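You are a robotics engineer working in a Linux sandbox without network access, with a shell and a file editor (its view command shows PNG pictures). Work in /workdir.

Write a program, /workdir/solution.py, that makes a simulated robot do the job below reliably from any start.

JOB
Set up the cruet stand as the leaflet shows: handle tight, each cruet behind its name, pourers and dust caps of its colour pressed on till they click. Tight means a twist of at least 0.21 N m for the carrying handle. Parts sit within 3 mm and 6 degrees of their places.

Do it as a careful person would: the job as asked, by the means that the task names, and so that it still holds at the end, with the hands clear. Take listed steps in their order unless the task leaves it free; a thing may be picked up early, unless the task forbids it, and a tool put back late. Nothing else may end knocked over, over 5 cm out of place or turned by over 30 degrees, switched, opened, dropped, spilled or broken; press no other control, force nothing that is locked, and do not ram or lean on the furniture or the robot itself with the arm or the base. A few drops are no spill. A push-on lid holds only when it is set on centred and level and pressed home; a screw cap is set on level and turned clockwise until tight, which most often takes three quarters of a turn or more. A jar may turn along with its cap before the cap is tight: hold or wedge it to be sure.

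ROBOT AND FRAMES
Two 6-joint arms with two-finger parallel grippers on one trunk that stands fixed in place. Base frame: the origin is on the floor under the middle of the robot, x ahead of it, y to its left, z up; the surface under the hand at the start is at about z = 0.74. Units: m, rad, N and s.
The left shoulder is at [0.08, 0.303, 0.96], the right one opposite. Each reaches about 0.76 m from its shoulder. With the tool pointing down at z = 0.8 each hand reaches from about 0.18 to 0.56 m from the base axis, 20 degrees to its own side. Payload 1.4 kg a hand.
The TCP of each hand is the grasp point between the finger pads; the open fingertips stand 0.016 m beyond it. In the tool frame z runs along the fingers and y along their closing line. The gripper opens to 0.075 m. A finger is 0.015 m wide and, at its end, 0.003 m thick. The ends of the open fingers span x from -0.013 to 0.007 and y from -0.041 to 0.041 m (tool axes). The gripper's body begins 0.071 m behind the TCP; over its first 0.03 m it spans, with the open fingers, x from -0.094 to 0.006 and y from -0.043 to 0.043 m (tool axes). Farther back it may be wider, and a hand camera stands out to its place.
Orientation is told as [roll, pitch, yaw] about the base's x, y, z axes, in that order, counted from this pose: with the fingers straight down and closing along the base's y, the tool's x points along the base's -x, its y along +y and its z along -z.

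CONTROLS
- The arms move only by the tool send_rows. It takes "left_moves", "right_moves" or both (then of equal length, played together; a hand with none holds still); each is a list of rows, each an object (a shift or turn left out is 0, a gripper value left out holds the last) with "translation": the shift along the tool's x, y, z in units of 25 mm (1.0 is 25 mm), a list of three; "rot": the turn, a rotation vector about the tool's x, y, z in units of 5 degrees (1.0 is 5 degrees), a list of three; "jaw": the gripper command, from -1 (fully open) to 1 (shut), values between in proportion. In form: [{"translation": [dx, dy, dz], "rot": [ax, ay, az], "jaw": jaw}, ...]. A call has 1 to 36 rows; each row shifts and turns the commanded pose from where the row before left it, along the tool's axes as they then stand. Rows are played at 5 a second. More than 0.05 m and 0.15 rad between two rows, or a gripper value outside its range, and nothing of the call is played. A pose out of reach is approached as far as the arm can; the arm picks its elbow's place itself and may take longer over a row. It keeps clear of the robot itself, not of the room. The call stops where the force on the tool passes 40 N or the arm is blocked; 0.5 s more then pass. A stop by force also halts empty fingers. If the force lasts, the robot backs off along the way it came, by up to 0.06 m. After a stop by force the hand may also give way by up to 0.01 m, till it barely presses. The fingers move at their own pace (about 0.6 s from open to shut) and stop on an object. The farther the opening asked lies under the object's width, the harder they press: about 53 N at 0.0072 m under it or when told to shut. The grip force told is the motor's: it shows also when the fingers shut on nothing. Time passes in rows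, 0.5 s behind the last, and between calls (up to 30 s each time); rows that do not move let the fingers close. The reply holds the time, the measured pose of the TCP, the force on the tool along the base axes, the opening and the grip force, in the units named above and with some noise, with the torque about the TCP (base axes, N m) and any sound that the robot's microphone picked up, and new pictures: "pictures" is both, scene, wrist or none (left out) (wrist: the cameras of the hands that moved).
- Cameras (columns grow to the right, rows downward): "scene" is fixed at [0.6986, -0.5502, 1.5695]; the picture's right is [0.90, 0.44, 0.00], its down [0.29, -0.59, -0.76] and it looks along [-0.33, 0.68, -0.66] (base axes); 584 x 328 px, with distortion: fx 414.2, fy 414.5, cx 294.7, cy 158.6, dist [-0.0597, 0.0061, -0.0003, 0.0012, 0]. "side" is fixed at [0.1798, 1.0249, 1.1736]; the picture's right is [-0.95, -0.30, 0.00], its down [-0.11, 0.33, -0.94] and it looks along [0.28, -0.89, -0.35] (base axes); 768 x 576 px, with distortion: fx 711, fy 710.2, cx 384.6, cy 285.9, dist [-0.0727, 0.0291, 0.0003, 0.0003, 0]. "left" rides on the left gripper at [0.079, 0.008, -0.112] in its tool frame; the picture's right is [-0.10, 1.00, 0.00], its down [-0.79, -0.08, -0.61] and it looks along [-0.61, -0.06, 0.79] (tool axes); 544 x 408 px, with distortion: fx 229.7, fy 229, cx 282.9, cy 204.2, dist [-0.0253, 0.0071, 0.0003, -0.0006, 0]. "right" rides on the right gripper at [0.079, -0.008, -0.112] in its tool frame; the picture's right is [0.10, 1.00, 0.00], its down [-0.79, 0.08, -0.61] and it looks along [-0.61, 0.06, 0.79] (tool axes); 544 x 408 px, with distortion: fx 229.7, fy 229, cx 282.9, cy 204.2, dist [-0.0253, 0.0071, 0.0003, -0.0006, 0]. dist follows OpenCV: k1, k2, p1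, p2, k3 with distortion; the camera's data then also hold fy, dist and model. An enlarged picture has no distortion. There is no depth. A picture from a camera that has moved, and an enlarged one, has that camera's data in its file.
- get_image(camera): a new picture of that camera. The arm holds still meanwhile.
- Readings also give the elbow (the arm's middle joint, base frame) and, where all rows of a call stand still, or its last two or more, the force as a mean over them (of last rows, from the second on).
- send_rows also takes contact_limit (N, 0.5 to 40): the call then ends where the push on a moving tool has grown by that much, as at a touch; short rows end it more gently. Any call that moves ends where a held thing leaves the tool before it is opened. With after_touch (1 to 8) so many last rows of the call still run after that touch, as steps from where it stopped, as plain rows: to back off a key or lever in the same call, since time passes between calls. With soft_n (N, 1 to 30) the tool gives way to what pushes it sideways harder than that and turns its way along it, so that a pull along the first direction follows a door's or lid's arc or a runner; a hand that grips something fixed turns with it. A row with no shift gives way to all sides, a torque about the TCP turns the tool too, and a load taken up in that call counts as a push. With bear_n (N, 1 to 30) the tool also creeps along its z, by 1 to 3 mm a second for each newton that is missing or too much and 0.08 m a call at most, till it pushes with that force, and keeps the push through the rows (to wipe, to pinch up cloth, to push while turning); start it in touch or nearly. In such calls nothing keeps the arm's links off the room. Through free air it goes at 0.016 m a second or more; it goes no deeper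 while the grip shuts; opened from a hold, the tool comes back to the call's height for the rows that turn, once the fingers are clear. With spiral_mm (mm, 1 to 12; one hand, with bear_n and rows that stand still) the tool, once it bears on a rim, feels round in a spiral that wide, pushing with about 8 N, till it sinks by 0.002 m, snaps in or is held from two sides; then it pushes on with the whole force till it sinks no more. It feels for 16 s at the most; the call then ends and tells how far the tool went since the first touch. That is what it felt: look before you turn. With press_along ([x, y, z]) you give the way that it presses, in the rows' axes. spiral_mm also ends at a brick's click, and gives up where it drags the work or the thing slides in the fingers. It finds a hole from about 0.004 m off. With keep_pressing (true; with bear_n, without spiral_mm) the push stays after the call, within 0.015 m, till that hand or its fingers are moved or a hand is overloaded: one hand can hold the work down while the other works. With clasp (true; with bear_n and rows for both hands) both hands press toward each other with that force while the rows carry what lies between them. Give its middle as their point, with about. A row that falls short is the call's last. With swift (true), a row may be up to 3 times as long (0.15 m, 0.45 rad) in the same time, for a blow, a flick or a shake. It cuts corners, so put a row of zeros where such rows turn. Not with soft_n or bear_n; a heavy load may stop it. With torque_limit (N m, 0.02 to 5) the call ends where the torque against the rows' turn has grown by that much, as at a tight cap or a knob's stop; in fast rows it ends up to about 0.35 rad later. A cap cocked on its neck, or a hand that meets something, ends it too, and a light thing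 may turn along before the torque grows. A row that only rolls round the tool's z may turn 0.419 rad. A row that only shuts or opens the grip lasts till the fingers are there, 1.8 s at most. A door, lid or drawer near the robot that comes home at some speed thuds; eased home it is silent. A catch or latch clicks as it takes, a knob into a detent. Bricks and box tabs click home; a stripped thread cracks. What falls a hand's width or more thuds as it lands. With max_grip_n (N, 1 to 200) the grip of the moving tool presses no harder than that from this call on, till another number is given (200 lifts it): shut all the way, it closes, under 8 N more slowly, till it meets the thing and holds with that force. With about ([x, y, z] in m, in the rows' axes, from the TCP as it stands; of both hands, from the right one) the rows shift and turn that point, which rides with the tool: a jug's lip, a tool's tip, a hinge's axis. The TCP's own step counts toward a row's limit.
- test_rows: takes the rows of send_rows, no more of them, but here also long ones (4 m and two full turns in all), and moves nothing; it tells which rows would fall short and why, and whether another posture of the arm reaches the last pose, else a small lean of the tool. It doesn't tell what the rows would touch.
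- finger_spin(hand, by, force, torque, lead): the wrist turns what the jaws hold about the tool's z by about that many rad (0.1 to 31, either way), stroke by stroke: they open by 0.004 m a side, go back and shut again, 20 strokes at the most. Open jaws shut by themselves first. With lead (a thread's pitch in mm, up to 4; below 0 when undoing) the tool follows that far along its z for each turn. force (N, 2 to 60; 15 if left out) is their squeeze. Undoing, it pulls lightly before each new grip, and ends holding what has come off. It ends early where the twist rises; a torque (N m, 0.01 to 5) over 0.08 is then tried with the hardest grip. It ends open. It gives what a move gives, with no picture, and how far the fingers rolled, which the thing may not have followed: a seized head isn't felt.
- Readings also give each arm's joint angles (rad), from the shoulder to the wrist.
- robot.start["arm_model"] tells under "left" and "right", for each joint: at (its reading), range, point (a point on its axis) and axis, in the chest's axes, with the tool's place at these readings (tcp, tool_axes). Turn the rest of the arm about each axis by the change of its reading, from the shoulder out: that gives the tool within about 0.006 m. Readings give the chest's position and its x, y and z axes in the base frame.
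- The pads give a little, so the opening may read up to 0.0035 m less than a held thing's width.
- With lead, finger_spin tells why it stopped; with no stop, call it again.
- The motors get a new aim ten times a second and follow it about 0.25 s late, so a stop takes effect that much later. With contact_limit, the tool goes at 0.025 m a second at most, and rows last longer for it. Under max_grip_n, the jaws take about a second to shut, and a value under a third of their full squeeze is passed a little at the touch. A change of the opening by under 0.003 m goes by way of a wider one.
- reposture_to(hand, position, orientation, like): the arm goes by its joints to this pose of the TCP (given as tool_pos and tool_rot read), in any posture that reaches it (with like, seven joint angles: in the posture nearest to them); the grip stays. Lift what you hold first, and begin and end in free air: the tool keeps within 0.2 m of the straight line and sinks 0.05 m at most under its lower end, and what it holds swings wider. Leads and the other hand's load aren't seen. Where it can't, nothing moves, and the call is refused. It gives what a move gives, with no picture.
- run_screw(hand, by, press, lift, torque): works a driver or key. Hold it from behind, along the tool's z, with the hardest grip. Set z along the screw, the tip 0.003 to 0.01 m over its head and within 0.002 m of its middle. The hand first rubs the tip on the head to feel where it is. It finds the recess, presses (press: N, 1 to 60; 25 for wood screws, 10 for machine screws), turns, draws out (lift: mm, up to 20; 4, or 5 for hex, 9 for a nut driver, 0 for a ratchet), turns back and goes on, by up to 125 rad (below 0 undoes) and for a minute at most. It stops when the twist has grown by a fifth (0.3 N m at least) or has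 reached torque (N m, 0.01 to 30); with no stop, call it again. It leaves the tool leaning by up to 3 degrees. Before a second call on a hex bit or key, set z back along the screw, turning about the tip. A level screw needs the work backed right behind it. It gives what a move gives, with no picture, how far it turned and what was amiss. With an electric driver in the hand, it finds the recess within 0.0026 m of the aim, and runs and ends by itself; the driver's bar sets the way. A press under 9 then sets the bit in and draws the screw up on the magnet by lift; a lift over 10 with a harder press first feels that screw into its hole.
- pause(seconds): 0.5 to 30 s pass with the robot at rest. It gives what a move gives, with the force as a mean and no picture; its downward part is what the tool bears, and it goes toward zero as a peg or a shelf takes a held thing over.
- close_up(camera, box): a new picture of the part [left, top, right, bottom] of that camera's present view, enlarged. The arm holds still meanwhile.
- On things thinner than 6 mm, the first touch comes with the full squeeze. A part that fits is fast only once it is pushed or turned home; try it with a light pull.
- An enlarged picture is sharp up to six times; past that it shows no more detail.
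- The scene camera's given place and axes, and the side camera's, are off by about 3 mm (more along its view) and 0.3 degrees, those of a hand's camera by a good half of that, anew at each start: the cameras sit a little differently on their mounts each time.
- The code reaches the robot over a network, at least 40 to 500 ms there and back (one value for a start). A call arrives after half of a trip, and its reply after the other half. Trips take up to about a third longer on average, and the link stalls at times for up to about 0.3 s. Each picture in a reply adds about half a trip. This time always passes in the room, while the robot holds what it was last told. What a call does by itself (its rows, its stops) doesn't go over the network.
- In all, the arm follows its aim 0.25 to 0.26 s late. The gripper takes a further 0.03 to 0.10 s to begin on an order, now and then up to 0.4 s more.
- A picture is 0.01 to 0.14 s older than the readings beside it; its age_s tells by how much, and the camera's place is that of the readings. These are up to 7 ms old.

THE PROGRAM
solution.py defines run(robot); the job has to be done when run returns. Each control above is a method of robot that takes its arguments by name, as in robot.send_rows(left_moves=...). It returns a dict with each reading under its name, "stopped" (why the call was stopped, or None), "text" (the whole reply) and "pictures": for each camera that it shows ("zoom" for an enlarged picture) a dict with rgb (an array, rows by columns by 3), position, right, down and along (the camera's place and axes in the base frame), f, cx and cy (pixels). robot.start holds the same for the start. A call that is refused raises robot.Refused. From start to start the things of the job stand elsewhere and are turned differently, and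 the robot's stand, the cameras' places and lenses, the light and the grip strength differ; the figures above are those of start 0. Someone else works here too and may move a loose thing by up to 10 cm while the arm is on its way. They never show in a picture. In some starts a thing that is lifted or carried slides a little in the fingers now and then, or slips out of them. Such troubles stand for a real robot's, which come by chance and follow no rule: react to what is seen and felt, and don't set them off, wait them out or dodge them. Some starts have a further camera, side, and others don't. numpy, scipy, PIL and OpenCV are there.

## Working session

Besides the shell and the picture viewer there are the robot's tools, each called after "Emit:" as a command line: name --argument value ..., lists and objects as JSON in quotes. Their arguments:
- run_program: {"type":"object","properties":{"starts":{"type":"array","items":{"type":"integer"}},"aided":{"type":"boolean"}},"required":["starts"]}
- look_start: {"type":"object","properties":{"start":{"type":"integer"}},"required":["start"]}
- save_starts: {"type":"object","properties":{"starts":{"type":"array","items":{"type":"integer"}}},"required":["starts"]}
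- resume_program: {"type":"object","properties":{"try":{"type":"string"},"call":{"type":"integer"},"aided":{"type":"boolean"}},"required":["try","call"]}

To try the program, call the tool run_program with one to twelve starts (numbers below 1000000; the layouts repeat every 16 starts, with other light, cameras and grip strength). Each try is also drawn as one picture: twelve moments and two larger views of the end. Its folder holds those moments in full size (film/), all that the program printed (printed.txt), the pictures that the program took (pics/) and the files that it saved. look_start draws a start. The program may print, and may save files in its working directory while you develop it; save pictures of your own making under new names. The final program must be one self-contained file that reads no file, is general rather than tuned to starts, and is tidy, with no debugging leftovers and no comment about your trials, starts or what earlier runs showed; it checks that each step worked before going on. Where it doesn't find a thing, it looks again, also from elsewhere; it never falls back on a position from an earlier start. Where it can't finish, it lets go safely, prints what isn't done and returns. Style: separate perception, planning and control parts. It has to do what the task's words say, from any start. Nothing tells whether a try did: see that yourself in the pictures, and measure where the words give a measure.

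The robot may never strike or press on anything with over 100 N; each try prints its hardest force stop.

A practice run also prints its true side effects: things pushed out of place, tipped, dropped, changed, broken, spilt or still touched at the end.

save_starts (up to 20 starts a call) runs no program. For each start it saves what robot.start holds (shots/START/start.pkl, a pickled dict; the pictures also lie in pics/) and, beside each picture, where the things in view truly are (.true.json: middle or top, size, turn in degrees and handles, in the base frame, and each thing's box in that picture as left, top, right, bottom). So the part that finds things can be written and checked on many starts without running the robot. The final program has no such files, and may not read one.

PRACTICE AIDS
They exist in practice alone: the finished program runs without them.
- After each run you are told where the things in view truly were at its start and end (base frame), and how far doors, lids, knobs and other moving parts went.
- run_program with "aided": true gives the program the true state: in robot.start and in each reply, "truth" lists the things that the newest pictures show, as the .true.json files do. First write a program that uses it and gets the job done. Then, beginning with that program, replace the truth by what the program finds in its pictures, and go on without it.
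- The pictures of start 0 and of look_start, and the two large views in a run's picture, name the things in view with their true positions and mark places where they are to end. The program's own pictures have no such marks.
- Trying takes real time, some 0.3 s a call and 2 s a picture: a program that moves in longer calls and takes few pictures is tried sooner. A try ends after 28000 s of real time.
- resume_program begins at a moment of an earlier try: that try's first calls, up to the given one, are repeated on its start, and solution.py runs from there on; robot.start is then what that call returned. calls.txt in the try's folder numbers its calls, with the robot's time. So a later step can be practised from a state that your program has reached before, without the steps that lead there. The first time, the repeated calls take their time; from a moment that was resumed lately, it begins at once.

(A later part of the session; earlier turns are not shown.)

```bash
cd /workdir && ls && wc -l src/* && cat build.sh && cat /tmp/b.py
```

```text
__pycache__
build.sh
leaf
old
pics
runs
shots
solution.py
src
start0
tools
v
    25 src/0_head.py
    90 src/a_geometry.py
    60 src/b_arm.py
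   199 src/c_shapes.py
   199 src/d_parts.py
   102 src/dev.py
    47 src/drops.py
   158 src/e_view.py
   219 src/f_belief.py
     4 src/full.py
   165 src/g_search.py
   223 src/h_world.py
    71 src/i_seats.py
   347 src/j_plan.py
   220 src/k_hand.py
   133 src/l_scout.py
   332 src/m_job.py
    23 src/n_run.py
  2617 total
#!/bin/bash
# build.sh EXP : development build ; build.sh final : the clean program
cd /workdir
if [ "$1" = final ]; then cat src/0_head.py src/[a-z]_*.py > solution.py; else cat src/0_head.py src/[a-z]_*.py src/dev.py src/$1.py > solution.py; fi
python -m py_compile solution.py
import leafeval,lib
from leaflib import *
V=sys.argv[1]
def print_map(v):
    ground=cv2.morphologyEx(v.smooth(0.8),cv2.MORPH_CLOSE,np.ones((15,15)))
    marks=v.smooth(0.8).sum(axis=2)<0.85*ground.sum(axis=2)
    f=colour_features(ground)-v.cast
    paper=(1+(((f-(0.04,-0.01,5.2))/(0.07,0.06,0.5))**2).sum(-1)/9)**-2.5
    dens=cv2.GaussianBlur((marks*paper).astype(np.float32),(0,0),10)
    return (paper*np.minimum(dens/0.1,1)).astype(np.float32)
i0=Evidence.__init__
def init(s,view,known):
    i0(s,view,known)
    if not hasattr(view,'pm'): view.pm=print_map(view)
    if 'k' in V:
        free=view.enlarged(np.isinf(cast_rays(view,view.coarse_pixels(2),known)[0]))
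        s.charts[SURFACE['paper']]=view.pm*free-view.surface_map(SURFACE['table'])
    else: s.charts[SURFACE['paper']]=view.pm-s.explained
    if 'm' in V: s.charts[SURFACE['marble side']]=-view.surface_map(SURFACE['table'])
Evidence.__init__=init
leafeval.RESET='r' in V
leafeval.PAR=(-7.5*DEG,7.5*DEG) if 'p' in V else None
leafeval.evaluate(RUNS[::2],'s' in V)
```

```bash
cd /workdir && cat src/e_view.py src/g_search.py
```

```text
# ======================================================================================
# Perception: pictures, and fitting the models to their edges
# ======================================================================================

def colour_features(rgb):
    logs = np.log(np.maximum(rgb, 0) + 8)
    return np.stack([logs[..., 0] - logs[..., 1], logs[..., 2] - logs[..., 1], logs.mean(axis=-1)], axis=-1)


def colour_cast(rgb):
    """How the table's colour in this picture differs from the palette's; None if too little of it shows."""
    features = colour_features(cv2.blur(rgb.astype(np.float32), (5, 5))[::4, ::4]).reshape(-1, 3)
    table = features[(features[:, 1] - features[:, 0] > 0.17) & (features[:, 1] > 0.07) & (features[:, 2] > 3.9)]
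    if len(table) < 0.08 * len(features):
        return None
    return ((np.median(table, axis=0) - SURFACE_MEAN[SURFACE['table']]) * (0.8, 0.8, 0.6)).astype(np.float32)


def likeness(features, surface):
    """From 0 to 1: how well the colours suit the surface."""
    distance = (((features - SURFACE_MEAN[surface]) / SURFACE_SPREAD[surface]) ** 2).sum(axis=-1)
    return (1 + distance / 9) ** -2.5


class View:
    """A picture free of distortion, with the camera's pose (columns: right, down, along)."""

    def __init__(self, picture, cast=None):
        self.f, self.centre = float(picture['f']), np.array([picture['cx'], picture['cy']], float)
        rgb = np.ascontiguousarray(picture['rgb'][..., :3])
        if np.any(picture.get('dist', 0)):
            lens, ideal = (np.array([[self.f, 0, self.centre[0]], [0, fy, self.centre[1]], [0, 0, 1]])
                           for fy in (picture['fy'], self.f))
            rgb = cv2.undistort(rgb, lens, np.array(picture['dist'], float), None, ideal)
        self.size = np.array(rgb.shape[1::-1])
        self.rgb = rgb.astype(np.float32)
        own_cast = colour_cast(rgb)
        self.cast = own_cast if own_cast is not None else np.zeros(3, np.float32) if cast is None else cast
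        left, _, right = np.linalg.svd(np.array([picture['right'], picture['down'], picture['along']]).T)
        self.pose = pose_of(picture['position'], left @ right)
        self.blurred, self.maps, self.blind = {}, {}, np.inf

    def project(self, points):
        local = carry(inverse(self.pose), points)
        return self.centre + self.f * local[..., :2] / np.maximum(local[..., 2:], 0.01)

    def rays(self, pixels):
        flat = (np.asarray(pixels) - self.centre) / self.f
        return np.concatenate([flat, np.ones_like(flat[..., :1])], axis=-1) @ self.pose[:3, :3].T

    def coarse_pixels(self, step):
        return np.stack(np.meshgrid(*(np.arange((step - 1) / 2, size, step) for size in self.size)), axis=-1)

    def enlarged(self, image):
        return cv2.resize(image.astype(np.float32), tuple(self.size), interpolation=cv2.INTER_NEAREST)

    def shows(self, pixels, margin=2):
        return np.all((pixels >= margin) & (pixels <= self.size - 1 - margin), axis=-1)

    def pixel_size(self, point):
        return norm(point - self.pose[:3, 3]) / self.f

    def smooth(self, blur):
        if blur not in self.blurred:
            self.blurred[blur] = cv2.GaussianBlur(self.rgb, (0, 0), blur)
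        return self.blurred[blur]

    def surface_map(self, surface):
        if surface not in self.maps:
            self.maps[surface] = likeness(colour_features(self.smooth(0.8)) - self.cast, surface).astype(np.float32)
        return self.maps[surface]


def sample(image, pixels):
    """The image's values at an array of pixel places."""
    flat = pixels.reshape(-1, 2).astype(np.float32)
    grid = np.resize(flat, (-(-len(flat) // 512), 512, 2))
    values = cv2.remap(image, grid, None, cv2.INTER_LINEAR, borderMode=cv2.BORDER_REPLICATE)
    return values.reshape(-1, *image.shape[2:])[:len(flat)].reshape(*pixels.shape[:-1], *image.shape[2:])


def cast_rays(view, pixels, bodies):
    """Depth and surface that the bodies, pairs of shape and pose, would show at these pixels."""
    rays = view.rays(pixels.reshape(-1, 2))
    depth, surface = np.full(len(rays), np.inf), np.full(len(rays), SURFACE['table'])
    for shape, pose in bodies:
        eye, local = carry(inverse(pose), view.pose[:3, 3]), rays @ pose[:3, :3]
        near = np.nonzero(norm(np.cross(local, shape.middle - eye)) < 1.1 * shape.radius * norm(local))[0]
        if len(near):
            reach, hit = shape.cast(eye, local[near])
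            surface[near] = np.where(reach < depth[near], hit, surface[near])
            depth[near] = np.minimum(reach, depth[near])
    return depth.reshape(pixels.shape[:-1]), surface.reshape(pixels.shape[:-1])


class Outline:
    """The edges of one body that a view should show, with the surfaces on their two sides."""

    def __init__(self, view, shape, pose, others=(), spacing=6):
        eye = carry(inverse(pose), view.pose[:3, 3])
        local, direction, trust = shape.edges(eye, spacing * view.pixel_size(pose[:3, 3]))
        points = carry(pose, local)
        pixels = view.project(points)
        tangent = view.project(carry(pose, local + direction * 1e-4)) - pixels
        normal = tangent[:, ::-1] * (1, -1) / np.maximum(norm(tangent), 1e-9)[:, None]
        depth = carry(inverse(view.pose), points)[:, 2]
        keep = np.nonzero(view.shows(pixels, 5) & (depth > 0.02))[0]
        across = np.array([-2.5, -0.15, 0.15, 2.5])[:, None, None]
        seen, surface = cast_rays(view, pixels[keep] + across * normal[keep], [(shape, pose), *others])
        clean = (surface[0] == surface[1]) & (surface[2] == surface[3]) & (surface[1] != surface[2])
        clean &= np.abs(seen[1:3].min(axis=0) - depth[keep]) < 1.5 * MM + 5 * depth[keep] / view.f * 0.5
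        keep = keep[clean]
        self.local, self.pixels, self.normal, self.trust = local[keep], pixels[keep], normal[keep], trust[keep]
        self.sides = surface[1:3, clean]
        self.open = np.isinf(seen[1:3, clean])
        self.outward = np.trunc(np.clip((seen[2, clean] - seen[1, clean]) / (3 * MM), -1, 1))

    def __len__(self):
        return len(self.local)

    def match(self, view, reach):
        """Offsets along the normals (pixels) and, for each edge point, how like its edge each offset looks."""
        step = 1.0 if reach <= 14 else 2.0
        offsets = np.arange(-np.ceil(reach / step) - 4, np.ceil(reach / step) + 5) * step
        line = self.pixels[:, None] + offsets[:, None] * self.normal[:, None]
        aside = (self.normal[:, ::-1] * (1, -1))[:, None] * 1.5 * step
        colours = sum(sample(view.smooth(0.8 * step), line + k * aside) for k in (-1, 0, 1)) / 3
        features = colour_features(colours) - view.cast
        slope = norm(colours[:, 2:] - colours[:, :-2])[:, 2:-2]
        before, after = features[:, :-6], features[:, 6:]
        first, second = self.sides[:, :, None]
        slack = np.where(self.open, 0.35, 0.08)[:, :, None]
        suits = (slack + (1 - slack) * [likeness(before, first), likeness(after, second)]).prod(axis=0)
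        swapped = likeness(before, second) * likeness(after, first)
        score = suits * np.clip(2 * suits / (suits + swapped) - 0.9, 0, 1) * slope / (slope + 10)
        peak = (slope[:, 1:-1] >= slope[:, :-2]) & (slope[:, 1:-1] > slope[:, 2:]) & view.shows(line[:, 4:-4])
        bend = np.minimum(slope[:, :-2] - 2 * slope[:, 1:-1] + slope[:, 2:], -1e-6)
        fine = np.where(peak, 0.5 * (slope[:, :-2] - slope[:, 2:]) / bend, 0)
        return offsets[4:-4] + fine * step, score[:, 1:-1] * peak

    def best_shift(self, view, reach):
        """The shift in the picture, up to reach pixels, that suits the edges best."""
        step = max(1.5, reach / 22)
        steps = np.arange(-reach, reach + 1e-6, step)
        shifts = np.stack(np.meshgrid(steps, steps), axis=-1).reshape(-1, 2)
        total = np.zeros(len(shifts))
        chosen = np.arange(len(self))[::max(1, len(self) // 120)]
        for side, sign in ((0, -1), (1, 1)):
            for surface in set(self.sides[side, chosen][~self.open[side, chosen]]):
                group = chosen[self.sides[side, chosen] == surface]
                chart = cv2.GaussianBlur(view.surface_map(surface), (0, 0), 0.6 * step)
                inward = sign * (1 + step) * self.normal[group, None]
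                places = self.pixels[group, None] + shifts
                contrast = sample(chart, places + inward) - sample(chart, places - inward)
                total += self.trust[group] @ (np.maximum(contrast, -0.1) * view.shows(places))
        return shifts[np.argmax(total * (1 - 0.1 * (norm(shifts) / reach) ** 2))]


# ======================================================================================
# Perception: searching wide views for a thing
# ======================================================================================

SEARCH_AREA = np.array([[0.08, -0.75], [0.92, 0.75]])


def template(view, bodies):
    """Points that the bodies would show and points just beside them, with surfaces and signed weights."""
    corners = view.project(np.vstack([carry(pose, shape.skin) for shape, pose in bodies]))
    low, high = np.clip([corners.min(axis=0), corners.max(axis=0)], -view.size, 2 * view.size)
    step = max(np.sqrt(np.prod(high - low) / 600), 0.8)
    gap = max(1.5, 2 / step)
    ticks = [np.arange(a - 2 * gap * step, b + 2 * gap * step, step) for a, b in zip(low, high)]
    pixels = np.stack(np.meshgrid(*ticks), axis=-1)
    depth, surface = cast_rays(view, pixels, bodies)
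    if np.isinf(depth).all():
        return np.zeros((0, 3)), np.zeros(0, int), np.zeros(0)
    distance, nearest = distance_transform_edt(np.isinf(depth), return_indices=True)
    depth, surface = depth[tuple(nearest)], surface[tuple(nearest)]
    points = view.pose[:3, 3] + view.rays(pixels) * depth[..., None]
    groups = []
    for region, count, total in ((distance == 0, 130, 1), ((distance > 0.7 * gap) & (distance <= 2 * gap), 70, -2)):
        chosen = np.flatnonzero(region)
        chosen = chosen[np.linspace(0, len(chosen) - 1, min(count, len(chosen))).astype(int)]
        surfaces = surface.ravel()[chosen]
        weights = np.bincount(surfaces)[surfaces] ** -0.5
        groups.append((points.reshape(-1, 3)[chosen], surfaces, total * weights / weights.sum()))
    return tuple(np.concatenate(column) for column in zip(*groups))


class Evidence:
    """What a wide view shows beyond the table and the known bodies."""

    def __init__(self, view, known):
        self.view, self.charts = view, {}
        depth, surface = cast_rays(view, view.coarse_pixels(2), known)
        self.depth = np.minimum(view.enlarged(depth), view.blind)
        self.explained = view.surface_map(SURFACE['table'])
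        for shown in np.unique(surface):
            region = view.enlarged(cv2.dilate(np.uint8(surface == shown), np.ones((3, 3))))
            self.explained = np.maximum(self.explained, region * view.surface_map(shown))

    def chart(self, surface):
        """How much better the surface explains each pixel than what is known does."""
        if surface not in self.charts:
            self.charts[surface] = self.view.surface_map(surface) - self.explained
        return self.charts[surface]

    def lookup(self, points):
        """The points' pixels (row, column) and whether they are in plain sight."""
        local = carry(inverse(self.view.pose), points)
        pixels = self.view.centre + self.view.f * local[..., :2] / np.maximum(local[..., 2:], 0.01)
        columns, rows = np.moveaxis(np.clip(pixels + 0.5, 0, self.view.size - 1).astype(int), -1, 0)
        in_front = (local[..., 2] > 0.03) & (local[..., 2] < self.depth[rows, columns] + 0.004)
        return rows, columns, self.view.shows(pixels) & in_front

    def promise(self, surface, points, size):
        """How much a patch of the surface of about that size (m) stands out at each point."""
        blur = np.clip(size / self.view.pixel_size(points.mean(axis=0)), 1, 20)
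        near, far = (cv2.GaussianBlur(np.maximum(self.chart(surface), 0), (0, 0), k * blur) for k in (1, 3))
        rows, columns, seen = self.lookup(points)
        return seen * np.maximum(near - 0.8 * far, 0)[rows, columns]

    def scores(self, bodies, shifts):
        """For each shift of the bodies, from -1 (bare table) to 1: how plainly the view shows them there."""
        points, surfaces, weights = template(self.view, bodies)
        rows, columns, seen = self.lookup(points + shifts[:, None])
        values = np.zeros(seen.shape, np.float32)
        for surface in np.unique(surfaces):
            group = surfaces == surface
            values[:, group] = self.chart(surface)[rows[:, group], columns[:, group]]
        return (np.where(weights > 0, values, np.maximum(values, 0)) * seen) @ weights


def grid(low, high, step):
    """Points that fill a box; given only x and y, they lie at height 0."""
    ticks = [np.arange(a, b + 1e-9, step) for a, b in zip(low, high)] + [[0.0]]
    return np.stack(np.meshgrid(*ticks[:3]), axis=-1).reshape(-1, 3)


def best_first(results):
    return sorted(results, key=lambda result: -result[0])


def search(evidences, kind, rest, area=SEARCH_AREA, riders=()):
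    """The best scores in the area, each with its pose, for a thing that rests in a given way.

    rest is its pose with its middle over the origin; riders are the shapes on it with their poses in its frame."""
    step = max(0.12 * kind.shape.radius, 3 * MM)
    first, last = kind.facing if lean_of(rest) < 0.5 else (0, 2 * np.pi)
    yaws = np.arange(first, last + 1e-6, 15 * DEG)

    def best_of(places, yaws, chosen):
        centre, found = places.mean(axis=0), []
        for yaw in yaws:
            pose = pose_of(centre, rot_z(yaw)) @ rest
            bodies = [(kind.shape, pose)] + [(shape, pose @ local) for shape, local in riders]
            scores = sum(evidences[index].scores(bodies, places - centre) for index in chosen)
            found.append((scores.max(), tuple(places[scores.argmax()]), yaw))
        return max(found)

    places = grid(*area, step)
    marks = places + UP * carry(rest, kind.mark)[2]
    promises = np.array([evidence.promise(kind.key, marks, 2 * step) for evidence in evidences])
    promise = promises.sum(axis=0)
    cells = np.unique(np.floor(places / max(0.12, 8 * step)), axis=0, return_inverse=True)[1].ravel()
    likely = promise >= 0.15 * promise.max()
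    rough = []
    for cell in sorted(np.unique(cells[likely]), key=lambda cell: promise[cells == cell].max())[-20:]:
        within = likely & (cells == cell)
        rough.append(best_of(places[within], yaws, np.argsort(promises[:, within].max(axis=1))[-3:]))
    results = []
    for found in sorted(rough)[-4:]:
        for share in (1 / 2, 1 / 6):
            _, place, yaw = found
            turns = yaw + np.arange(-2, 3) * share * 10 * DEG if len(yaws) > 1 else yaws
            found = best_of(grid((-3, -3), (3, 3), 1) * share * step + place, turns, range(len(evidences)))
        results.append((found[0], pose_of(found[1], rot_z(found[2])) @ rest))
    return best_first(results)


def traces(evidences, kind, supports):
    """Places where a thing may lean on one of the supports, since several views show its key surface there."""
    step, reach = max(0.12 * kind.shape.radius, 4 * MM), kind.shape.radius
    corners = np.vstack([carry(pose, shape.skin) for shape, pose in supports])[:, :2]
    places = grid((*corners.min(axis=0) - reach, TABLE_Z + 0.005), (*corners.max(axis=0) + reach, TABLE_Z + 0.12), step)
    places = places[distance_to(supports, places, reach) < reach]
    promises = np.array([evidence.promise(kind.key, places, 2 * step) for evidence in evidences])
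    promise = promises.sum(axis=0) - promises.max(axis=0)
    for _ in range(3):
        place = places[promise.argmax()]
        if promise.max() > 0.15:
            yield place
        promise[norm(places - place) < 1.5 * reach] = 0


def search_askew(evidences, kind, around):
    """The best scores, each with its pose, for a thing near a place that may lean any way."""
    step = max(0.1 * kind.shape.radius, 2 * MM)

    def ranked(rotations, places):
        centre, found = places.mean(axis=0), []
        for rotation in rotations:
            pose = pose_of(centre - rotation @ kind.mark, rotation)
            scores = sum(evidence.scores([(kind.shape, pose)], places - centre) for evidence in evidences)
            sunk = TABLE_Z - carry(pose, kind.shape.skin)[:, 2].min() - (places - centre)[:, 2]
            scores -= np.maximum(sunk / step - 1, 0)
            found.append((scores.max(), places[scores.argmax()], rotation))
        return best_first(found)

    places = around + step * grid((-6, -6, -6), (6, 6, 6), 1)
    places = places[np.argsort(sum(evidence.promise(kind.key, places, 2 * step) for evidence in evidences))[-300:]]
    rotations = Rotation.random(250, 0).as_matrix()
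    if 'lying' not in kind.rests:
        rotations[rotations[:, 2, 2] < 0] *= (1, -1, -1)
    results = []
    for score, place, rotation in ranked(rotations, places)[:4]:
        for share in (1, 0.8, 0.6, 0.45, 0.3):
            turns = [rot_of(share * 12 * DEG * axis) @ rotation for axis in (np.zeros(3), *np.eye(3), *-np.eye(3))]
            score, place, rotation = ranked(turns, place + share * step * grid((-1, -1, -1), (1, 1, 1), 0.5))[0]
        results.append((score, pose_of(place - rotation @ kind.mark, rotation)))
    return best_first(results)
```

```bash
cd /workdir && cat src/h_world.py src/l_scout.py
```

```text
# ======================================================================================
# Perception: what is known of the table
# ======================================================================================

GOOD_FIT, GOOD_SCORE, GOOD_TRUST, EXPECTED = 0.4, 0.25, 0.5, 0.35
ON_TABLE, FALLEN, ASKEW = spread((4, 4, 0.1), (0.1, 0.1, 3)), spread((4, 4, 1.5), 5), spread(4, 8)

Guess = namedtuple('Guess', 'score pose host doubt')


class Part(Frame):
    """A thing on the table. It is lost until a picture has shown it; fast: clicked on or screwed tight."""

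    def __init__(self, belief, name):
        self.name, self.kind, self.lost, self.fast = name, KINDS[name], True, False
        self.is_leaflet, self.origin, self.width, self.failed_grasps = 'leaflet' in name, None, None, []
        super().__init__(belief, None, np.eye(4), ON_TABLE, self.kind.shape)

    @property
    def skin(self):
        return carry(self.pose, self.shape.skin)

    @property
    def grip(self):
        """How it is held, while it is."""
        return Grip(inverse(self.local), self.width)

    def put(self, parent, pose, covariance):
        self.attach(parent, pose if parent is None else inverse(parent.pose) @ pose, covariance)
        self.lost = False

    def lies_under(self, part, pose):
        """Whether the middle of a part at that pose is over this thing."""
        middle = carry(inverse(self.pose) @ pose, part.shape.middle)
        return np.all((middle > self.shape.low)[:2] & (middle < self.shape.high)[:2])

    def rides_on(self, frame):
        return self.parent is frame or isinstance(self.parent, Part) and self.parent.rides_on(frame)


class World:
    """The parts and their seats, and the eyes that measure them: the fixed cameras and the hands."""

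    def __init__(self, belief, hands, fixed_eyes):
        self.belief, self.hands, self.eyes = belief, hands, fixed_eyes + hands
        self.parts = {name: Part(belief, name) for name in KINDS}
        self.base, self.seats, self.table = self.parts['base'], plan_seats(self.parts), None
        self.trunk = Frame(belief, None, np.eye(4), spread(0, 0), TRUNK)

    @property
    def robot_parts(self):
        return [self.trunk, *(hand.tool for hand in self.hands)]

    def others(self, *parts):
        return [other for other in self.parts.values() if other not in parts and not other.lost]

    def missing(self):
        return [part for part in self.parts.values() if part.lost and not part.is_leaflet]

    def fit(self, view, camera, bodies):
        """Fits the bodies in a view, leaving out those that don't fit; gives the quality of each that shows."""
        scenery, qualities = [*self.others(), *self.robot_parts], {}
        while bodies:
            saved = self.belief.save()
            found = fit_view(self.belief, view, camera, bodies, scenery)
            qualities.update(found)
            if min(found.values(), default=1) >= GOOD_FIT:
                break
            self.belief.restore(saved)
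            bodies = [body for body in found if found[body] > min(found.values())]
        view.pose = camera.pose
        return qualities

    def enlarged_view(self, eye, body, points):
        middle = points.mean(axis=0)
        doubt = np.sqrt(np.trace(self.belief.doubt(body, eye.camera, middle)))
        return eye.picture(points, 6 + 1.5 * doubt * eye.lens.f / norm(middle - eye.camera.position))

    def sees(self, eye, part):
        """Measures a part in an enlarged picture; tells whether it is there."""
        return self.fit(self.enlarged_view(eye, part, part.skin), eye.camera, [part]).get(part, 0) >= GOOD_FIT

    def track(self, eyes, bodies, points):
        """Measures bodies that may have shifted, in each eye's enlarged picture of the points.

        Tells for each whether it fits in any picture; None if it shows in none."""
        seen = dict.fromkeys(bodies)
        for body in bodies:
            held = any(body is hand.load for hand in self.hands)
            body.loosen(spread(0.5, 0.6) if held else spread(*body.kind.play))
        for eye in eyes:
            view, before = self.enlarged_view(eye, bodies[0], points), self.belief.save()
            found = self.fit(view, eye.camera, bodies)
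            strays = [body for body in found if found[body] < GOOD_FIT and not seen[body]]
            if strays:
                after = self.belief.save()
                self.belief.restore(before)
                for body in strays:
                    body.loosen(spread((5, 5, 0), (0, 0, 4)) if body.parent is None else spread(4, 6))
                again = self.fit(view, eye.camera, bodies)
                caught = any(again.get(body, 0) >= GOOD_FIT for body in strays)
                if caught and sum(again.values()) > sum(found.values()) + 0.15:
                    found = again
                else:
                    self.belief.restore(after)
            seen.update({body: bool(seen[body]) or quality >= GOOD_FIT for body, quality in found.items()})
        return seen

    def wide_view(self, eye):
        """A whole picture, with the depth at which the arms block it."""
        view = eye.picture()
        pixels = view.coarse_pixels(4)
        blind = np.minimum(cast_rays(view, pixels, placed(self.robot_parts))[0], 9)
        for hand in self.hands:
            balls = arm_balls(hand, hand.tool.pose[None])[0]
            for ball, radius, depth in zip(balls, BALL_RADII, carry(inverse(view.pose), balls)[:, 2]):
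                if hand is not eye and depth > radius:
                    covered = norm(pixels - view.project(ball)) < view.f * radius / depth
                    blind[covered] = np.minimum(blind[covered], depth)
        view.eye, view.blind = eye, view.enlarged(cv2.erode(blind, np.ones((3, 3))))
        return view

    def evidence_on(self, part, views):
        """The views' evidence for a part among all else that is known, and what rides on the part."""
        riders = [other for other in self.others() if other.rides_on(part)]
        known = placed(self.others(part, *riders))
        evidences = [Evidence(view, known) for view in views]
        return evidences, [(rider.shape, inverse(part.pose) @ rider.pose) for rider in riders]

    def has_moved(self, part, views):
        """Whether the views show bare table in the part's place, or show the part beside it."""
        evidences, _ = self.evidence_on(part, views)
        shifts = grid((-20, -20), (20, 20), 1) * 0.006
        scores = sum(evidence.scores([(part.shape, part.pose)], shifts) for evidence in evidences)
        here = scores[norm(shifts) < 0.009].max()
        return here < -0.2 or scores.max() > max(here, 0) + GOOD_SCORE

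    def sightings(self, part, evidences, riders, way, support=None):
        """Scores and poses for a part that rests in a given way, on the table or on a support."""
        rest, area = part.kind.rests[way], SEARCH_AREA
        if support is not None:
            area = support.position[:2] + [[-0.09], [0.09]]
            rest = rest if way == 'in the rack' else raised(rest, carry(support.pose, support.kind.mark)[2] - TABLE_Z)
        found = search(evidences, part.kind, rest, area, riders)
        return [(score, pose) for score, pose in found
                if score > GOOD_SCORE and (support is None or support.lies_under(part, pose))]

    def rests_for(self, part, fallen):
        """The ways in which a part may rest, each with its support or None for the table."""
        rack = self.parts['rack']
        supports = [self.parts[name] for name in ('base', 'guard', 'rack') if fallen and part in self.seats]
        for way in part.kind.rests:
            if way == 'in the rack':
                yield from [(way, rack)] * (not rack.lost)
            elif way != 'lying' or fallen:
                yield way, None
                yield from ((way, support) for support in supports if support is not part and not support.lost)

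    def find(self, part, views):
        """Searches the views for a thing as it stands at the outset."""
        evidences, riders = self.evidence_on(part, views)
        for rest in self.rests_for(part, fallen=False):
            for _, pose in self.sightings(part, evidences, riders, *rest):
                return part.put(None, pose, ON_TABLE)

    def guesses(self, part, evidences, riders):
        """Where a thing may be: where it was last, on its seat, at rest elsewhere, or leaning on something."""
        score = lambda pose: sum(evidence.scores([(part.shape, pose)], np.zeros((1, 3)))[0] for evidence in evidences)
        yield Guess(score(part.pose) + EXPECTED, part.pose, part.parent, FALLEN)
        seat, supports = self.seats.get(part), placed(self.others(part, self.parts['other leaflet']))
        if seat is not None and not seat.host.lost:
            pose = max((raised(seat.pose, height) for height in np.arange(0, seat.depth + 0.003, 0.003)), key=score)
            yield Guess(score(pose) + EXPECTED, pose, seat.host, FALLEN)
        for rest in self.rests_for(part, fallen=True):
            for plainness, pose in self.sightings(part, evidences, riders, *rest):
                yield Guess(plainness, pose, None, ON_TABLE if lean_of(pose) < 0.5 else FALLEN)
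                if lean_of(pose) > 0.5:
                    yield Guess(plainness, turned_about(carry(pose, part.shape.middle), np.pi, pose), None, FALLEN)
        for place in traces(evidences, part.kind, supports) if seat is not None and supports else ():
            for plainness, pose in search_askew(evidences, part.kind, place)[:3]:
                yield Guess(plainness, pose, None, ASKEW)

    def find_again(self, part, views):
        """Searches fresh views for a lost thing and measures it in enlarged ones. Tells whether it was at least
        glimpsed; it is then left with that pose."""
        evidences, riders = self.evidence_on(part, views)
        guesses = best_first(guess for guess in self.guesses(part, evidences, riders) if guess.score > GOOD_SCORE)
        glimpses = []
        while guesses and len(glimpses) < 4:
            middles = np.array([carry(guess.pose, part.shape.middle) for guess in guesses])
            near = norm(middles - middles[0]) < part.shape.radius
            rivals, guesses = list(compress(guesses, near)), list(compress(guesses, ~near))
            skin = carry(rivals[0].pose, part.shape.skin)
            open_views = [evidence.view for evidence in evidences if evidence.lookup(skin)[2].mean() > 0.3]
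            open_views.sort(key=lambda view: view.pixel_size(middles[0]))
            glimpses.append(self.examine(part, rivals, [view.eye for view in open_views]))
            if not part.lost:
                return True
        for trust, pose in best_first(glimpses):
            if trust > 0:
                part.attach(None, pose, FALLEN)
                return True
        return False

    def examine(self, part, rivals, eyes):
        """Fits rival guesses in the eyes' enlarged pictures and gives the best one's trust and pose.
        If the trust is high enough, the part is taken to be there."""
        points = np.vstack([carry(guess.pose, part.shape.skin) for guess in rivals])
        views = {eye: eye.picture(points, 12) for eye in eyes}
        outcomes, before = [], (part.parent, self.belief.save())
        for guess in rivals:
            part.put(guess.host, guess.pose, guess.doubt)
            qualities = [quality for eye in eyes for quality in self.fit(views[eye], eye.camera, [part]).values()]
            trust = sum(qualities) - len(qualities) * (0.43 if guess.doubt is ASKEW else 0.35)
            outcomes.append((trust, part.pose, (guess.host, self.belief.save())))
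            self.belief.restore(before[1])
        trust, pose, after = best_first(outcomes)[0]
        part.lost = trust < GOOD_TRUST
        part.parent, state = before if part.lost else after
        self.belief.restore(state)
        return trust, pose


# ======================================================================================
# The job: getting about and looking round
# ======================================================================================

# Places high over the near edge of the table to look from: reach, turn toward the middle, tilt.
STATIONS = [(0.24, 0.3, 0.25), (0.3, 0.7, 0.15), (0.3, -0.2, 0.4), (0.2, 0.0, 0.2)]


class Scout:
    """Moves the hands about without touching anything, and finds things with them."""

    def __init__(self, world):
        self.world, self.rng, self.surveyed, self.searched = world, np.random.default_rng(0), False, set()

    def room(self, hand):
        return Room(hand, self.world.others(hand.load), hand.opening, hand.load, [hand.other.tool.pose])

    def travel(self, hand, goal):
        route = None if goal is None else plan_route(self.room(hand), hand.tool.pose, goal, self.rng)
        if route is None:
            raise Setback('the %s hand has no free way' % hand.name)
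        for corner in route:
            hand.move(corner)

    def try_travel(self, hand, goal):
        """A journey that is worth making but that the job can do without."""
        route = None if goal is None else plan_route(self.room(hand), hand.tool.pose, goal, self.rng)
        for corner in route if route is not None and span(hand, hand.tool.pose, goal) > 0.01 else ():
            hand.move(corner)

    def make_way(self, hand, working_poses):
        self.try_travel(hand, plan_retreat(hand, working_poses))

    def go_to_stations(self, station):
        reach, inward, tilt = station
        for hand in self.world.hands:
            azimuth = -np.sign(hand.root.position[1]) * inward
            position = hand.root.position + rot_z(azimuth) @ (reach, 0, 0.06)
            if hand.load is None:
                self.try_travel(hand, pose_of(position, tool_rotation(azimuth, tilt)))

    def find_base(self):
        """Finds the base in whichever camera shows it best; gives the views, placed relative to it."""
        world, base = self.world, self.world.base
        for station in STATIONS:
            self.go_to_stations(station)
            views = [world.wide_view(eye) for eye in world.eyes]
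            found = {view: search([Evidence(view, [])], base.kind, base.kind.rests['standing'])[0] for view in views}
            for view in sorted(views, key=lambda view: -found[view][0]):
                if found[view][0] > GOOD_SCORE and base.lost:
                    base.put(None, found[view][1], spread((30, 30, 0.1), (0.05, 0.05, 5)))
                    base.lost = world.fit(view, view.eye.camera, [base]).get(base, 0) < GOOD_FIT
            if not base.lost:
                break
        else:
            raise Setback('the base is nowhere to be seen')
        views = [view for view in views
                 if found[view][0] > GOOD_SCORE and world.sees(view.eye, base) or view.eye not in world.hands]
        return {view: inverse(base.pose) @ view.eye.camera.pose for view in views}

    def survey(self):
        """Finds everything on the table, and meanwhile learns from the base how each arm truly stands."""
        world, base = self.world, self.world.base
        for hand in world.hands:
            fingers = carry(hand.tool.pose, [[0, y, z] for y in (-0.05, 0.05) for z in (-0.03, 0.02)])
            world.fit(world.enlarged_view(hand, hand.tool, fingers), hand.camera, [hand.tool])
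        views = self.find_base()

        def find(names):
            for view, on_base in views.items():
                view.pose = base.pose @ on_base
            for name in names:
                world.find(world.parts[name], list(views))

        find(['leaflet', 'other leaflet'])
        for hand in world.hands:
            self.make_way(hand.other, [pose_of(base.position + UP * 0.22, tool_rotation(0, 0))])
            tried, measured = [hand.camera.position], sum(view.eye is hand for view in views)
            while measured < 3 and len(tried) < 6:
                self.try_travel(hand, plan_view(hand, base, world.others(), tried))
                tried.append(hand.camera.position)
                if world.sees(hand, base):
                    views[world.wide_view(hand)] = inverse(base.pose) @ hand.camera.pose
                    measured += 1
        find(['leaflet', 'other leaflet', 'rack', *ORDER])
        world.table = np.array([part.position for part in world.others() if part is not world.parts['other leaflet']])
        self.surveyed = True
        self.look_round(fresh=False)

    def suspects(self, eyes):
        """The loose things that the eyes' whole pictures do not show in their places."""
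        world = self.world
        views = [world.wide_view(eye) for eye in eyes]
        loose = [part for part in world.others() if part.parent is None and not part.is_leaflet]
        return [part for part in loose if world.has_moved(part, views)]

    def check_places(self, hand):
        """Makes sure from where the hand is that no loose thing has been moved. A suspect is looked at enlarged;
        one that has just been searched for and found again is believed to be there."""
        suspects = [part for part in self.suspects([hand]) if part not in self.searched]
        moved = [part for part in suspects if self.world.track([hand], [part], part.skin)[part] is False]
        for part in moved:
            part.lost = True
            self.searched.add(part)
        if moved:
            raise Setback('the %s is not where it was' % moved[0].name)

    def search_for_lost(self):
        """Searches fresh views for all that is lost; gives the things that were only glimpsed."""
        world = self.world
        views = [world.wide_view(eye) for eye in world.eyes]
        return [part for part in world.missing() if world.find_again(part, views) and part.lost]

    def look_closer(self, part):
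        for hand in self.world.hands:
            if hand.load is None:
                self.try_travel(hand, plan_view(hand, part, self.world.others(), [hand.camera.position]))

    def look_round(self, fresh=True):
        """Searches for all that is lost: from where the cameras are, then from one station after another."""
        for part in self.suspects(self.world.eyes) if fresh else ():
            part.lost = True
        for station in [None, *STATIONS]:
            if not self.world.missing():
                return
            if station is not None:
                self.go_to_stations(station)
            for part in self.search_for_lost():
                if part.lost:
                    self.look_closer(part)
                    self.search_for_lost()
```

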